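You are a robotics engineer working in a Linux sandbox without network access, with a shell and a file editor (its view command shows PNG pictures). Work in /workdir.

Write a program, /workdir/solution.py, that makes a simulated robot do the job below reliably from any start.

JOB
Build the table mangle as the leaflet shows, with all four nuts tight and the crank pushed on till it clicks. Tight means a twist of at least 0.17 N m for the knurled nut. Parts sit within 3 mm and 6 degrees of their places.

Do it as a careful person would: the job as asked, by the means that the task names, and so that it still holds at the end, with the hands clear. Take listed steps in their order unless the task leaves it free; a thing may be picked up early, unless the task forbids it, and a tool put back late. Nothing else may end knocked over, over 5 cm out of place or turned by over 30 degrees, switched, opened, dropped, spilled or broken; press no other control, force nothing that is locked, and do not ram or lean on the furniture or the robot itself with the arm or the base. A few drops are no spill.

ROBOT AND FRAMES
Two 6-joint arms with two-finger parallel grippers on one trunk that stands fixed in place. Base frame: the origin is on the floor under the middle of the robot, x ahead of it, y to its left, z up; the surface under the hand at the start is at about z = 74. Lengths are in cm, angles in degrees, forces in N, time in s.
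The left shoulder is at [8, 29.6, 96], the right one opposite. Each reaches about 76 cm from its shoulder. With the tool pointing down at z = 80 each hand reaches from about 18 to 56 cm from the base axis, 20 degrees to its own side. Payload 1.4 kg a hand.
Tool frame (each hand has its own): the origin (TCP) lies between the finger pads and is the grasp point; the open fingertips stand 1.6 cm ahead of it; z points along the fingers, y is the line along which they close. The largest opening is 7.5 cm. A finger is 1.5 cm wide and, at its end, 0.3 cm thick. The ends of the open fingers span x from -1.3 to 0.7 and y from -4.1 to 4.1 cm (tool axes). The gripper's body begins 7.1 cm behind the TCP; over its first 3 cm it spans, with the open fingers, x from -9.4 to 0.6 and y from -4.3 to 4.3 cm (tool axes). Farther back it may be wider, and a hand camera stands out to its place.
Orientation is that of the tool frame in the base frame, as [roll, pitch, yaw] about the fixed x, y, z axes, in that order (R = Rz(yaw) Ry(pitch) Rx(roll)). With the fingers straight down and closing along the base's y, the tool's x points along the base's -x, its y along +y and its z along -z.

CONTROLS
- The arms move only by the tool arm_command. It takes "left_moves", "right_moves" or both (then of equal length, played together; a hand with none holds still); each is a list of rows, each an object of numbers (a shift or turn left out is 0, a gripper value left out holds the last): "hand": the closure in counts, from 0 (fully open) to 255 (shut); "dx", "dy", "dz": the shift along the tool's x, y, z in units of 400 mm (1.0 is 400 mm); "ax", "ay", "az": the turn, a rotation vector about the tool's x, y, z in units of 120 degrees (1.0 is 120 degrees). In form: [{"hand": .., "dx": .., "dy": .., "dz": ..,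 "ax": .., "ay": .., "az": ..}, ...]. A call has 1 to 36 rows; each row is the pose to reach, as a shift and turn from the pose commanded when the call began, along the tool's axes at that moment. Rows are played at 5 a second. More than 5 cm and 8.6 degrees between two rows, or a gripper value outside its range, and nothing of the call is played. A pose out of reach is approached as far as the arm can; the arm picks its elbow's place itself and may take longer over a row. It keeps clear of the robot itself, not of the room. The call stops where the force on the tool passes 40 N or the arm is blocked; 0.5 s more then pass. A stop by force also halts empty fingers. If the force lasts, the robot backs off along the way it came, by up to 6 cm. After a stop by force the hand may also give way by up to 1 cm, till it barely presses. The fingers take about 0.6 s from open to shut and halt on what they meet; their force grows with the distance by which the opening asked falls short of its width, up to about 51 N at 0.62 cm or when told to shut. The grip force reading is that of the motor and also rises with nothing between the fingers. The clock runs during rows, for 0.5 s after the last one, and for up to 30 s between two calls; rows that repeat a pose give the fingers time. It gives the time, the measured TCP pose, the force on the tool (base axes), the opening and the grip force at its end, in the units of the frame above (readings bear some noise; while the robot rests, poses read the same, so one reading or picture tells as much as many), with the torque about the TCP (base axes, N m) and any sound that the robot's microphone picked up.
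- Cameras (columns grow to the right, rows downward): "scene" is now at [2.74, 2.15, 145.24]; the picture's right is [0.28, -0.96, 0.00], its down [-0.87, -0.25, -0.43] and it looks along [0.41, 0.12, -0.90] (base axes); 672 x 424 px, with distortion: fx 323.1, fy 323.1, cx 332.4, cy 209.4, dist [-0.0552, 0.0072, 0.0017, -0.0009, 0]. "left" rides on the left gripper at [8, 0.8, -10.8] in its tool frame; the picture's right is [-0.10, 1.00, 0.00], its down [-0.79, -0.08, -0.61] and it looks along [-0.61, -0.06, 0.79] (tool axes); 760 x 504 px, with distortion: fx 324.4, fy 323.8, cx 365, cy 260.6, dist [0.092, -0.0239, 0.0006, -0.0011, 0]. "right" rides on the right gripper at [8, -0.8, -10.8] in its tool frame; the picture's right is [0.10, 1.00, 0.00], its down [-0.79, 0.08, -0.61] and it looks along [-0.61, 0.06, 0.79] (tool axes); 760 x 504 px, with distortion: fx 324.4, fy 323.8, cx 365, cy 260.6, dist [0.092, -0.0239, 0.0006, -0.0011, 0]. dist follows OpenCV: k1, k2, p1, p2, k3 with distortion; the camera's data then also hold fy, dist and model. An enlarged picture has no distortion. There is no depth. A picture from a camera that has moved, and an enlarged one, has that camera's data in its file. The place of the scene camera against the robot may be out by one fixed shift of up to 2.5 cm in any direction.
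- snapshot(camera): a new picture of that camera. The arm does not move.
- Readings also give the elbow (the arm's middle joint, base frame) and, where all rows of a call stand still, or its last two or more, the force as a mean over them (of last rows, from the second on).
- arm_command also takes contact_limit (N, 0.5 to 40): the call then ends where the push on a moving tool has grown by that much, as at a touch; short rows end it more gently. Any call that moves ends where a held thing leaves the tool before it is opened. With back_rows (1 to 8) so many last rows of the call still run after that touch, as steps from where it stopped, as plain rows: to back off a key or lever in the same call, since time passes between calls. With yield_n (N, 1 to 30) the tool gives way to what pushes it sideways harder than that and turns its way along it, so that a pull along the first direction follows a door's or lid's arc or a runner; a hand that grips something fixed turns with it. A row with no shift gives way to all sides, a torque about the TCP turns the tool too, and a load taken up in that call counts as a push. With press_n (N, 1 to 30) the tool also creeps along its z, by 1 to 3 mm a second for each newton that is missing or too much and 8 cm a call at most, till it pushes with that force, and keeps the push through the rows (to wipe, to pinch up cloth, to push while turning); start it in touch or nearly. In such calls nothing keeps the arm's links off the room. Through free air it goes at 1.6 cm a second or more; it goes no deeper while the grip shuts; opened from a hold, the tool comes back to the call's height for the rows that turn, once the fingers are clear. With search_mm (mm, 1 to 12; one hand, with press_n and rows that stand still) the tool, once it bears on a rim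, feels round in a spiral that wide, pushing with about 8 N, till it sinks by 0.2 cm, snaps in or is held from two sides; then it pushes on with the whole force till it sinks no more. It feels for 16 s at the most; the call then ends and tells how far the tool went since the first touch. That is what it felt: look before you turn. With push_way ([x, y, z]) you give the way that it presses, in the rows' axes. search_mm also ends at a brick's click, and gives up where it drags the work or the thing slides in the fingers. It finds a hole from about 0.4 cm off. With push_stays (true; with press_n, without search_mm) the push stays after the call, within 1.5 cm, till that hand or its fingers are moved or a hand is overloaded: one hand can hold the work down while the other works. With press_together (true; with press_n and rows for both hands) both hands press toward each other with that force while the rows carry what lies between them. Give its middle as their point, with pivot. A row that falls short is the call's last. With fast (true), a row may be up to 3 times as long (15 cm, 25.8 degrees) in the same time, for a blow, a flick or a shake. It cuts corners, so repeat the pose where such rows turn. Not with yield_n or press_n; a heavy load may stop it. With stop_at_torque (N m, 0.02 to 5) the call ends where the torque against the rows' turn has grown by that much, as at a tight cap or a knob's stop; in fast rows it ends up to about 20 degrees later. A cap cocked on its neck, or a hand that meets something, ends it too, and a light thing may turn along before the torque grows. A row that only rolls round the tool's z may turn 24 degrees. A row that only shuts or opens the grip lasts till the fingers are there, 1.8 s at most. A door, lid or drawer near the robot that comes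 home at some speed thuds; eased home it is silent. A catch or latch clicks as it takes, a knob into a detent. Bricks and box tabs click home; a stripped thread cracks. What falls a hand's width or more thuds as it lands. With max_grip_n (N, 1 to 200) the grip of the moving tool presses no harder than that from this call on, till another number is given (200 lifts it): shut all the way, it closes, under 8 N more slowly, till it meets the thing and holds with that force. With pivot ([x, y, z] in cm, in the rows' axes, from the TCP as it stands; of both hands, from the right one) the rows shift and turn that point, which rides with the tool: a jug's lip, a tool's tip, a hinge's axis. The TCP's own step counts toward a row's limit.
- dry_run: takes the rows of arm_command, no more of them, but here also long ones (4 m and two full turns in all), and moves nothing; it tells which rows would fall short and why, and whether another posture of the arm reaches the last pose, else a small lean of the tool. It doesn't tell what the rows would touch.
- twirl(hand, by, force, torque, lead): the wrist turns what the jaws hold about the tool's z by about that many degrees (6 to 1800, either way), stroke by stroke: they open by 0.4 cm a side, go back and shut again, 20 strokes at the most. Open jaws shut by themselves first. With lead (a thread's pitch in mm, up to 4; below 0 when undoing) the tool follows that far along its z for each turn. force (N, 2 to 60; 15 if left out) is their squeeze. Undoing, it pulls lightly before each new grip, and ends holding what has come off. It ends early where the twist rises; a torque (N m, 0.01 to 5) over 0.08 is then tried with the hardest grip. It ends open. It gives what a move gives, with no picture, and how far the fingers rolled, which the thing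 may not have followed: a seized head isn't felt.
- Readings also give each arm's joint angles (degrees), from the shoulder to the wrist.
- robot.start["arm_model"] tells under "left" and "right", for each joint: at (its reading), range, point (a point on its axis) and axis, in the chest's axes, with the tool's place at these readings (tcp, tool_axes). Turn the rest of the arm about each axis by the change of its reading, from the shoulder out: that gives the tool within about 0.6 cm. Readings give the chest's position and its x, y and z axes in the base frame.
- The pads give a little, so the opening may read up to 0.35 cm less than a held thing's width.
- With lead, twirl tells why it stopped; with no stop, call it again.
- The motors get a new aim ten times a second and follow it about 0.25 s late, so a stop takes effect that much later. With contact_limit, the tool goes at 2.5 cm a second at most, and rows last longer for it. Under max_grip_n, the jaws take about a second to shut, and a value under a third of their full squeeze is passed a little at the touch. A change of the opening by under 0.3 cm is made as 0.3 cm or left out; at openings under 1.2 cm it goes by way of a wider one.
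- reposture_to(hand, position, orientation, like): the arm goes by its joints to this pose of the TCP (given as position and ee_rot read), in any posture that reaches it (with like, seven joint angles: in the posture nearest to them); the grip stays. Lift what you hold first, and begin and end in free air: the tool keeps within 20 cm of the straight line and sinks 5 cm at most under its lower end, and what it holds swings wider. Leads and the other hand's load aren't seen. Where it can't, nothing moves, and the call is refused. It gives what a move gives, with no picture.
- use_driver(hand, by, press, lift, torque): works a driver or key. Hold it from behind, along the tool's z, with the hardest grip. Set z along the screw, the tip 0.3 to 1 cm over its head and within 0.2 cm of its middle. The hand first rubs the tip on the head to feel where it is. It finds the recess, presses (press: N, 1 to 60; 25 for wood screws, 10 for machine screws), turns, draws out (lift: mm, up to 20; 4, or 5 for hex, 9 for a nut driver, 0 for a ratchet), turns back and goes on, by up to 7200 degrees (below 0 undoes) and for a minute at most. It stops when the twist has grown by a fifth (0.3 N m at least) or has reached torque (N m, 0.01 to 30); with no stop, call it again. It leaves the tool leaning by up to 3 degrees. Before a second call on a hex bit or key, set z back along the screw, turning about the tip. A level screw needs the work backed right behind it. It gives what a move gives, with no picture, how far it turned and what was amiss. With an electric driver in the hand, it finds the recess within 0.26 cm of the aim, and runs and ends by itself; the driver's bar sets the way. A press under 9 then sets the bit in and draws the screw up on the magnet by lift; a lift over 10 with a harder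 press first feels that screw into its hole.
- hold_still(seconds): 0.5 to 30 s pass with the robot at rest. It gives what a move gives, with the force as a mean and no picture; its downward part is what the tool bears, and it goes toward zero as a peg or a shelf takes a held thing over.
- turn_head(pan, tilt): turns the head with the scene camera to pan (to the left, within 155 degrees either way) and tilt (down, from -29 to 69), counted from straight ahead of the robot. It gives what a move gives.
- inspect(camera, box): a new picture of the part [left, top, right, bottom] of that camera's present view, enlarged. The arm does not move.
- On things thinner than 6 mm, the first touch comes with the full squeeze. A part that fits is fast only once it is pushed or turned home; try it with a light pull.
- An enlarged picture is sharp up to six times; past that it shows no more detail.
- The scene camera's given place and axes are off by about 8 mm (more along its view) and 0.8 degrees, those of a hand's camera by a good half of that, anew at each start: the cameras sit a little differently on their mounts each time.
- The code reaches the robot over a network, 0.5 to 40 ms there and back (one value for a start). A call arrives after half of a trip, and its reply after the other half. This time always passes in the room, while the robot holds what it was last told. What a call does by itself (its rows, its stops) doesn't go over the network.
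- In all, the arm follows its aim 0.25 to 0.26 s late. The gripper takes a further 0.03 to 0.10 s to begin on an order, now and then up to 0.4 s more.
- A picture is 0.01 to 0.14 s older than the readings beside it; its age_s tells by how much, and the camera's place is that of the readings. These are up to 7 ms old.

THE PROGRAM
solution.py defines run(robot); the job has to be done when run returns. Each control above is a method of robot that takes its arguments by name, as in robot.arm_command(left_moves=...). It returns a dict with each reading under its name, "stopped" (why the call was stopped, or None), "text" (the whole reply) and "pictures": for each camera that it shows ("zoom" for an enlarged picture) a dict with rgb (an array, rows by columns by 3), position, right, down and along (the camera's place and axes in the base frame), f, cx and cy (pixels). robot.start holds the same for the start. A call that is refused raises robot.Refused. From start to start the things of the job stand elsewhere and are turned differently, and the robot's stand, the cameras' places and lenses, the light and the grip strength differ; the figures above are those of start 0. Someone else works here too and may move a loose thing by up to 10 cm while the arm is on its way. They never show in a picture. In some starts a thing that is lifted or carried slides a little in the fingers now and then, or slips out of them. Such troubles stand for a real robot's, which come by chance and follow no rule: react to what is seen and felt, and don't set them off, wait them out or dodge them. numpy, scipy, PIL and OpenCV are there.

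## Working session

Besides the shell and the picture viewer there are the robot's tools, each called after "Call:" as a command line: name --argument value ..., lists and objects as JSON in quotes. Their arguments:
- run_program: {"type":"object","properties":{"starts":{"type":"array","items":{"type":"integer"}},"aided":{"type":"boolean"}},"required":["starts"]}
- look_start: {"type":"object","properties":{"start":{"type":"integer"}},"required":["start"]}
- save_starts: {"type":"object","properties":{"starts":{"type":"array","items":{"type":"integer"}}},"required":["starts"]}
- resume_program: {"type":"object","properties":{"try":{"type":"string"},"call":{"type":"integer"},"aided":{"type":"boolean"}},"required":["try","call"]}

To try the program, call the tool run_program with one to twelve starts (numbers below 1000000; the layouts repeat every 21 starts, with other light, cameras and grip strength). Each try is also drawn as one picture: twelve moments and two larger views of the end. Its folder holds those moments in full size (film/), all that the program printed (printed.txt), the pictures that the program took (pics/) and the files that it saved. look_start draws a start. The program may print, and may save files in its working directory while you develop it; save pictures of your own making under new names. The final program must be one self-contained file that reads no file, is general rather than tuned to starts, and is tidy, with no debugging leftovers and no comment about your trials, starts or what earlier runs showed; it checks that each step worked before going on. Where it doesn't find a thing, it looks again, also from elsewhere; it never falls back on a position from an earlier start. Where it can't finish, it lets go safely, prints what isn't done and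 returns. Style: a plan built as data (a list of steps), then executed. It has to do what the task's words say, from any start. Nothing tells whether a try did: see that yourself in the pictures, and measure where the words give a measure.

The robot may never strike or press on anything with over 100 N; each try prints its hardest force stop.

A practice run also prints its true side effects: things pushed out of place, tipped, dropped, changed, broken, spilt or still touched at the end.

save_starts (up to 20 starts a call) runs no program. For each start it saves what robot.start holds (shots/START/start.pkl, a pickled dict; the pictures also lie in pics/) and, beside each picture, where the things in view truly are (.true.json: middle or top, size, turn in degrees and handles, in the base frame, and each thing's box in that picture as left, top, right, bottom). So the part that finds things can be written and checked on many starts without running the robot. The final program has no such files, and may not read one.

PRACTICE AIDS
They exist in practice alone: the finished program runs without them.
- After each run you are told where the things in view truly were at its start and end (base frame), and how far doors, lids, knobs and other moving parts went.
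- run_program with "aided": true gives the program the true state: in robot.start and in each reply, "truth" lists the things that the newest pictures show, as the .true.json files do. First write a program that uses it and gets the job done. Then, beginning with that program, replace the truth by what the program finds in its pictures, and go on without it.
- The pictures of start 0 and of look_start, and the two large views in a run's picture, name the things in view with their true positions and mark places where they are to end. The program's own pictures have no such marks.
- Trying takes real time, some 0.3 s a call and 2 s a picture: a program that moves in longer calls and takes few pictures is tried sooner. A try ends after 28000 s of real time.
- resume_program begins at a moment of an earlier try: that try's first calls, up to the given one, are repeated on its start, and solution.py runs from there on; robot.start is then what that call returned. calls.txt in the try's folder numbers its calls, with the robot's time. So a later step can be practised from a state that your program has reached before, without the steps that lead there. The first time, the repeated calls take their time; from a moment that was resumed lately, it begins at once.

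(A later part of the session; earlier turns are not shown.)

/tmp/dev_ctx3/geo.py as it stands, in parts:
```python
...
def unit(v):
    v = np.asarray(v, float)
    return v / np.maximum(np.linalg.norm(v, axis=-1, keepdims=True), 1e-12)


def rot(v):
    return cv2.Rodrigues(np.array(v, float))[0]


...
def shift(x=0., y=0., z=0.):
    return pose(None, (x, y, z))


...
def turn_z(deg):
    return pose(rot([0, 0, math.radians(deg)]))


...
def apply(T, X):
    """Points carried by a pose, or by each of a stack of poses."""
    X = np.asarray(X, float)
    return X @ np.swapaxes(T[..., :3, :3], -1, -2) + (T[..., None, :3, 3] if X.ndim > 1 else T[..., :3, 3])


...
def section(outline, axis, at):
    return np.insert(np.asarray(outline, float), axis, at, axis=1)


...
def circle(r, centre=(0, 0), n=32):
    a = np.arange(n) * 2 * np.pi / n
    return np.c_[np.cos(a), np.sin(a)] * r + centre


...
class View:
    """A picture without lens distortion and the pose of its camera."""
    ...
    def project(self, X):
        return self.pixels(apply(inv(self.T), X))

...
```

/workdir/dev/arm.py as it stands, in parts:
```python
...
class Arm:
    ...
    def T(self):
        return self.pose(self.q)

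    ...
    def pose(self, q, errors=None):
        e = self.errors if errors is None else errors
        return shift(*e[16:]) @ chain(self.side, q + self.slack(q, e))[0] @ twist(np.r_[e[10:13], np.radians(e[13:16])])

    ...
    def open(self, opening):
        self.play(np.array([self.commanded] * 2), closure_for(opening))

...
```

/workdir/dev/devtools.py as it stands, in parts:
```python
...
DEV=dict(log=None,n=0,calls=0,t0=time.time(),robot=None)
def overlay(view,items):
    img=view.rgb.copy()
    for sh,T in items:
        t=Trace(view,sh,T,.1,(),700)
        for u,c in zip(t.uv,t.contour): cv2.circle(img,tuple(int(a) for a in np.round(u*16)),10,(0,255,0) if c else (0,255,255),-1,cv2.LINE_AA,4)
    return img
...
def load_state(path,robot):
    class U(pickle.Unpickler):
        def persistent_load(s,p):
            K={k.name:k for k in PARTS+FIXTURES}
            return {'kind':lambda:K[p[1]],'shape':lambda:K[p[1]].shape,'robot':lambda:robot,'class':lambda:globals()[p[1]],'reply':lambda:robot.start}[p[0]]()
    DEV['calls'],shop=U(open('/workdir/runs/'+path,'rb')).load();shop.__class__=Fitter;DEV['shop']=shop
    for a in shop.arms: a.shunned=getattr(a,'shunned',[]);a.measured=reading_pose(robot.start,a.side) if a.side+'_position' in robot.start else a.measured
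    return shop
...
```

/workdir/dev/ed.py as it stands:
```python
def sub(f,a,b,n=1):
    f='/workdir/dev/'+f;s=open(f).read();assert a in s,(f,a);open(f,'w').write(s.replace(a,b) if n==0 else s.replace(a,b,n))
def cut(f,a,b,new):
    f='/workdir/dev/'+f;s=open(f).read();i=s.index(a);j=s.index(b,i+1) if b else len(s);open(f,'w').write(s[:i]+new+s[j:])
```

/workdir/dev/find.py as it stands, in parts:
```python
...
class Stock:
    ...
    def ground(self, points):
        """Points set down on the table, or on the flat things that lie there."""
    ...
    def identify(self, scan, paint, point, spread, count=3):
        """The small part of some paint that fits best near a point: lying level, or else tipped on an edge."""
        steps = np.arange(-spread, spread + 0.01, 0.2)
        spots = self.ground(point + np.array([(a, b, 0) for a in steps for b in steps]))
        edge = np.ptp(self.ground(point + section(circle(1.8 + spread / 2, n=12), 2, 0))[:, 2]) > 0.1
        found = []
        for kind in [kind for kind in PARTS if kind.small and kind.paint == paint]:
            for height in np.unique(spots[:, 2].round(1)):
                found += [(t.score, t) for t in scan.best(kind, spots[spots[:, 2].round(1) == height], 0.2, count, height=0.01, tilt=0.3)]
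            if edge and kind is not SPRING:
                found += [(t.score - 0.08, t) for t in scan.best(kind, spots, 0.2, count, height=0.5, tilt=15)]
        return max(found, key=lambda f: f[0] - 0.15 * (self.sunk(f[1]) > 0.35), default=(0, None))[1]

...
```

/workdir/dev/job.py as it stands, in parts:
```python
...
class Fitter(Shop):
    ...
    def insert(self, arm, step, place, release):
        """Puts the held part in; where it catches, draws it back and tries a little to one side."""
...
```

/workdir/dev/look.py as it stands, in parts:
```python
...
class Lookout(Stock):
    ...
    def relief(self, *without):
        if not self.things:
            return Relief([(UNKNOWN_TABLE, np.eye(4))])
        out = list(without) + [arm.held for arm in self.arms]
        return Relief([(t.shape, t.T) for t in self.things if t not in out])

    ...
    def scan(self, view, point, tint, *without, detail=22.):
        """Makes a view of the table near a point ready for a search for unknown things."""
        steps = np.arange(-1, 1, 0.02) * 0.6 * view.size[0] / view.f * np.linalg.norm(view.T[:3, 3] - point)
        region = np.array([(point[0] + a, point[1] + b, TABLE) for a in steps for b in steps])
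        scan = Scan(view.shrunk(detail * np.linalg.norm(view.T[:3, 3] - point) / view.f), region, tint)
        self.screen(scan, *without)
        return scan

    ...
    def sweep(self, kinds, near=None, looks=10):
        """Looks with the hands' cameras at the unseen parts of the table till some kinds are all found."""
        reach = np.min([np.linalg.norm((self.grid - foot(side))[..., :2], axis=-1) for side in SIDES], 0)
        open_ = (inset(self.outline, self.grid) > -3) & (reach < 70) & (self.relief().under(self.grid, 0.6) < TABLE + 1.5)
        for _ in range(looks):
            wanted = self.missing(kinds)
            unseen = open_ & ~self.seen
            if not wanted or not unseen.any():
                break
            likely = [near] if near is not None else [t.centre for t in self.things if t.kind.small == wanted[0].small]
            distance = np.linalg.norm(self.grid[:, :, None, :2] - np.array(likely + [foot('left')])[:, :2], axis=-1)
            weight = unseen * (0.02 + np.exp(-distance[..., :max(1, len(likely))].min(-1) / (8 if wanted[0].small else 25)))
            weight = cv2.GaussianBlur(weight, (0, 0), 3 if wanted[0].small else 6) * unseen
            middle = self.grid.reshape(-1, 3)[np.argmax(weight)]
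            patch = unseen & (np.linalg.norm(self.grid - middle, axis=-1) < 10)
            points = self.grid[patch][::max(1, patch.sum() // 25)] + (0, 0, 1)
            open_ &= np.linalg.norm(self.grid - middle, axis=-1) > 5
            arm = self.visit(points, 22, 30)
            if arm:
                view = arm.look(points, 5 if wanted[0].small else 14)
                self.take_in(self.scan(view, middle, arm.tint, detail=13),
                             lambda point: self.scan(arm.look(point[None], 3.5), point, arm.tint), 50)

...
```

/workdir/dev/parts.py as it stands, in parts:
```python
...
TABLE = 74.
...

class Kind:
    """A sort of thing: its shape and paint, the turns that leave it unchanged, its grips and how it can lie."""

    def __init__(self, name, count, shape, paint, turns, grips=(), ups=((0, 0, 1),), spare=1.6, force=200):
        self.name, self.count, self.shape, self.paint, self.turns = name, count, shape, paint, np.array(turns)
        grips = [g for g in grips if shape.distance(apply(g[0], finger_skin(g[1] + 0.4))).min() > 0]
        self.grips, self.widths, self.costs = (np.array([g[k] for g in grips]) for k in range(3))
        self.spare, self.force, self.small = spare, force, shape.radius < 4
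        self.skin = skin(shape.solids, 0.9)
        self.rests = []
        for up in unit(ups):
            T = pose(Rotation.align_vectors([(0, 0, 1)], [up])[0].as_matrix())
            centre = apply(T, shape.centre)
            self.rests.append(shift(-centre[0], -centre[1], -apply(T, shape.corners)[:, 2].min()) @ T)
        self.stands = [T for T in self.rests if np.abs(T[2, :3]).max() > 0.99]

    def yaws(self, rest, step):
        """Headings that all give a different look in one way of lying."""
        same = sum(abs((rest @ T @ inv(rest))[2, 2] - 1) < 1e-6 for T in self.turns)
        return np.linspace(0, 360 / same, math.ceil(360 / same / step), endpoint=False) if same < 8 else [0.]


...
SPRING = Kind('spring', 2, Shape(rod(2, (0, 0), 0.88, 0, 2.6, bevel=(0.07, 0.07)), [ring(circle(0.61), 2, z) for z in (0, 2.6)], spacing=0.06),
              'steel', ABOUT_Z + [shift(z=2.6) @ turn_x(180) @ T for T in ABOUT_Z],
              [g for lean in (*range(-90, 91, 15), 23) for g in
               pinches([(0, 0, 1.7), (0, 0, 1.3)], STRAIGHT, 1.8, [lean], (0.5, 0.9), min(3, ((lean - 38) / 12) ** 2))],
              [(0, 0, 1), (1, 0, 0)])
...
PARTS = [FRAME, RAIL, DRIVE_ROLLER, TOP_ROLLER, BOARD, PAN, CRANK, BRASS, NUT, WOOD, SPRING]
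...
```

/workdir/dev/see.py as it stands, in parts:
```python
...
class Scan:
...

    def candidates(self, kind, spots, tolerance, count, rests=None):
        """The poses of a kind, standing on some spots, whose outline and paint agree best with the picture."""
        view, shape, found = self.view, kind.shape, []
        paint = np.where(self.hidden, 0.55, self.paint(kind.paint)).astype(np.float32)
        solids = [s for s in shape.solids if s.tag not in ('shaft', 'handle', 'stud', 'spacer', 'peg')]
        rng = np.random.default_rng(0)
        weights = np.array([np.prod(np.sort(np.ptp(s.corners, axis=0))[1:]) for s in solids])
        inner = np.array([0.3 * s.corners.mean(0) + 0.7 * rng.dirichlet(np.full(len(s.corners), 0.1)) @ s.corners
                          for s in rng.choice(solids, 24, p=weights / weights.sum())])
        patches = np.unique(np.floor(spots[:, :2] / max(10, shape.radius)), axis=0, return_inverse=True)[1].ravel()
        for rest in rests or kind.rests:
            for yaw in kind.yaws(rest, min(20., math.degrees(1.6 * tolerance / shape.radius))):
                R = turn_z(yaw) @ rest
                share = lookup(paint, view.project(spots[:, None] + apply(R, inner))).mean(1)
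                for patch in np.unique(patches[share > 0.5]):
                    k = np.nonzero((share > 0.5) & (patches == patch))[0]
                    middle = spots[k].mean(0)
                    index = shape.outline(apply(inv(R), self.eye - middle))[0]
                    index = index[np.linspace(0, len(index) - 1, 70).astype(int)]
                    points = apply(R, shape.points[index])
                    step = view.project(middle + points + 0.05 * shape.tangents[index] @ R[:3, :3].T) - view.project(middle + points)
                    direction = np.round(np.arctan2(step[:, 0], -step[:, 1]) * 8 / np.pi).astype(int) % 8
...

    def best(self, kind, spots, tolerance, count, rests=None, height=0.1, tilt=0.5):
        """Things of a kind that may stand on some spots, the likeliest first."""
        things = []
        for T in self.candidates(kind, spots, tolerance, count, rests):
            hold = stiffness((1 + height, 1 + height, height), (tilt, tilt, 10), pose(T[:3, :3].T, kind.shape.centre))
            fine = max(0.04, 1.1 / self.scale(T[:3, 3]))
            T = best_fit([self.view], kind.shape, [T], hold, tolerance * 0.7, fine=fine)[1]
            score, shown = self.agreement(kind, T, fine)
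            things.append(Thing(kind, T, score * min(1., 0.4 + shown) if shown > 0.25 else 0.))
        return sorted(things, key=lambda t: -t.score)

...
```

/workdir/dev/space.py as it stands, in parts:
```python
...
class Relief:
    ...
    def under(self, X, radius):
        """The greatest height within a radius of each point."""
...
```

View /workdir/pics/m.png

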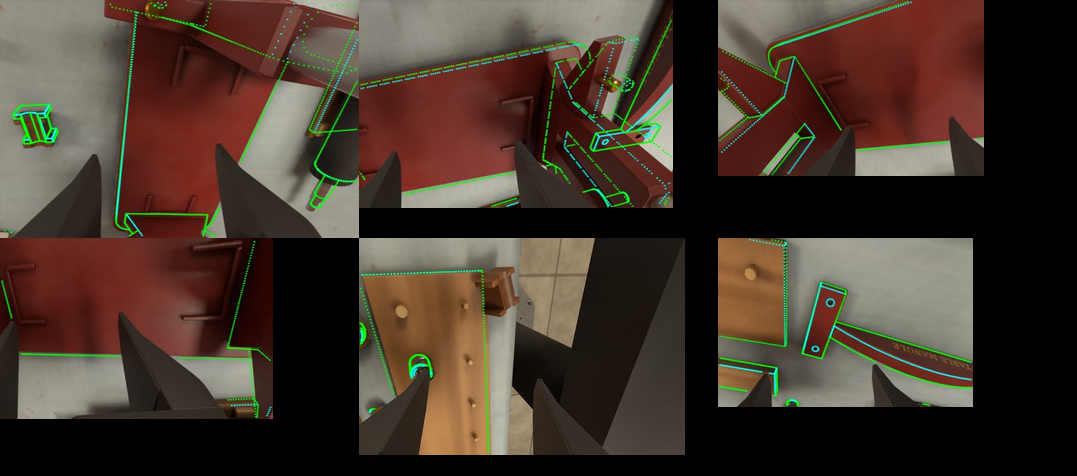

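```bash
cd /workdir/dev
cat > /tmp/e.py <<'E'
from ed import *
sub('see.py',"def candidates(self, kind, spots, tolerance, count, rests=None):","def candidates(self, kind, spots, tolerance, count, tip):")
sub('see.py',"for rest in rests or kind.rests:","for rest in kind.rests:")
sub('see.py',"                R = turn_z(yaw) @ rest\n","                R = set_down(shape, tip @ turn_z(yaw) @ rest)\n")
sub('see.py',"def best(self, kind, spots, tolerance, count, rests=None, height=0.1, tilt=0.5):","def best(self, kind, spots, tolerance, count, tip=np.eye(4), height=0.1, tilt=0.5):")
sub('see.py',"self.candidates(kind, spots, tolerance, count, rests)","self.candidates(kind, spots, tolerance, count, tip)")
cut('parts.py',"        self.rests = []","        self.stands","        self.rests = [set_down(shape, pose(Rotation.align_vectors([(0, 0, 1)], [up])[0].as_matrix())) for up in unit(ups)]\n")
sub('parts.py',"class Kind:",'''def set_down(shape, T):
    """A pose shifted so that the shape stands on the level plane with its middle over the origin."""
    return shift(*-apply(T, shape.centre)[:2], -apply(T, shape.corners)[:, 2].min()) @ T


class Kind:''')
cut('find.py',"        edge = np.ptp(","        return max(found",'''        around = section(circle(1.8 + spread / 2), 2, 0)
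        uphill = (self.ground(point + around)[:, 2] - TABLE) @ around
        found = []
        for kind in [kind for kind in PARTS if kind.small and kind.paint == paint]:
            for height in np.unique(spots[:, 2].round(1)):
                found += [(t.score, t) for t in scan.best(kind, spots[spots[:, 2].round(1) == height], 0.2, count, height=0.01, tilt=0.3)]
            if np.linalg.norm(uphill) > 0.5 and kind is not SPRING and max(found, default=(0,), key=lambda f: f[0])[0] < 0.72:
                for angle in (14, 30):
                    tip = pose(rot(unit(np.cross(uphill, (0, 0, 1))) * math.radians(angle)))
                    found += [(t.score - 0.06, t) for t in scan.best(kind, spots * (1, 1, 0) + (0, 0, TABLE), 0.2, count, tip, 0.1, 10)]
''')
sub('look.py',"(self.relief().under(self.grid, 0.6) < TABLE + 1.5)","(self.relief().under(self.grid, 0.6) < TABLE + 1.3)")
E
PYTHONPATH=. python3 /tmp/e.py; cat > q14.py <<'E'
from devtools import *
import glob,resource,dbg
class R: start={}
DEV['log']=open('/dev/null','w')
def load(p):
    j=json.load(open(p[:-3]+'json'));return dict(j,rgb=cv2.imread(p)[...,::-1])
ims=[]
for s in (33,21,22,24,26,27):
    d='031_start%d'%s;shop=load_state(d+'/state_map.pkl',R);F=sorted(glob.glob('../runs/'+d+'/pics/*_zoom.png'))
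    tr={33:[(22.4,-21.6,75.8,'brown'),(34.8,-10.1,75.1,'brass')],21:[(34.9,-10.6,75.1,'brass'),(42.9,-24.3,75,'brass')],22:[(31.1,-11.6,75.7,'brown')],24:[(34.4,-2.7,76.5,'brass'),(20,-1.6,75.5,'brass')],26:[(32.7,-16,75.7,'brown')],27:[(19.1,-21.5,75.5,'brown'),(29.2,-9.4,76.5,'brass')]}[s]
    off={33:(2.09,-.07),21:(1.77,-.79),22:(.14,.51),24:(-.35,0),26:(-.28,-.34),27:(-.3,.51)}[s]
    for *p,paint in tr:
        p=np.array(p)-(*off,0);best=None
        for f in F:
            v=View(load(f))
            if v.T[2,3]<130 or v.f<1500: continue
            v.T=shop.scene_fix@v.T;e=np.linalg.norm(v.project(p)-v.size/2)
            if best is None or e<best[0]: best=(e,v)
        if best[0]>200: print(s,p,'no view');continue
        v=best[1];shop.things=[t for t in shop.things if not t.kind.small];t0=time.time()
        t=shop.identify(shop.scan(v,p,shop.scene_tint),paint,p,1.)
        print(s,p,t.kind.name,'%.2f'%t.score,t.centre-p,'tilt %.0f'%np.degrees(np.arccos(t.T[2,2])),'%.1fs'%(time.time()-t0))
        u=v.project(p).astype(int);ims.append(cv2.resize(np.pad(overlay(v,[(t.shape,t.T)]),((100,100),(100,100),(0,0)))[u[1]+20:u[1]+180,u[0]+20:u[0]+180],None,fx=2,fy=2))
cv2.imwrite('../pics/m.png',np.vstack([np.hstack((ims+[0*ims[0]]*10)[i:i+5]) for i in (0,5)])[...,::-1])
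E
rm -f ../pics/m.png; python3 q14.py; python3 - <<'E'
import sys,resource,runpy
sys.argv=['s5.py','28'];sys.path.insert(0,'.')
try: runpy.run_path('s5.py')
except Exception as e: print(e)
print(resource.getrusage(0).ru_maxrss/1e3,'MB')
E
```

```text
33 [ 20.31 -21.53  75.8 ] wooden bearing 0.59 [ 0.263 -0.358  0.077] tilt 25 2.7s
33 [ 32.71 -10.03  75.1 ] knurled nut 0.62 [ 0.169 -0.204  0.07 ] tilt 90 3.6s
21 [33.13 -9.81 75.1 ] knurled nut 0.69 [ 0.113 -0.171  0.07 ] tilt 90 3.6s
21 [ 41.13 -23.51  75.  ] knurled nut 0.64 [0.26  0.001 0.04 ] tilt 28 3.1s
22 [ 30.96 -12.11  75.7 ] wooden bearing 0.65 [-0.156  0.116  0.248] tilt 24 2.2s
24 [34.75 -2.7  76.5 ] brass bearing 0.60 [-0.018  0.011  0.007] tilt 19 2.8s
24 [20.35 -1.6  75.5 ] brass bearing 0.54 [-0.012  0.158 -0.03 ] tilt 90 1.5s
26 [ 32.98 -15.66  75.7 ] wooden bearing 0.57 [ 0.177 -0.315  0.002] tilt 32 1.6s
27 [ 19.4  -22.01  75.5 ] wooden bearing 0.54 [0.168 0.121 0.202] tilt 101 2.4s
27 [29.5  -9.91 76.5 ] brass bearing 0.68 [-0.172  0.092  0.342] tilt 19 8.9s
28 fram 0.70 leaf 0.88 top  0.69 driv 0.66 top  0.61 crad 0.00 feed 0.82 feed 0.77 peg  0.71 drip 0.63 cran 0.56
    small bra 0.71 knu 0.71 knu 0.67 woo 0.66 bra 0.60 woo 0.60 knu 0.56 spr 0.50 spr 0.44 spr 0.22 spr 0.19 spr 0.18 spr 0.18 spr 0.16 spr 0.15 spr 0.14 spr 0.12 spr 0.11 spr 0.11 spr 0.10 woo 0.08 spr 0.03
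    err 0.2 0.3 0.3 0.3 0.3 0.2 0.1 0.1 0.1 0.1 0.0 0.2 0.3 0.4 0.3 0.3 missing ['knurled nut'] 25s 10s
521.316 MB
```

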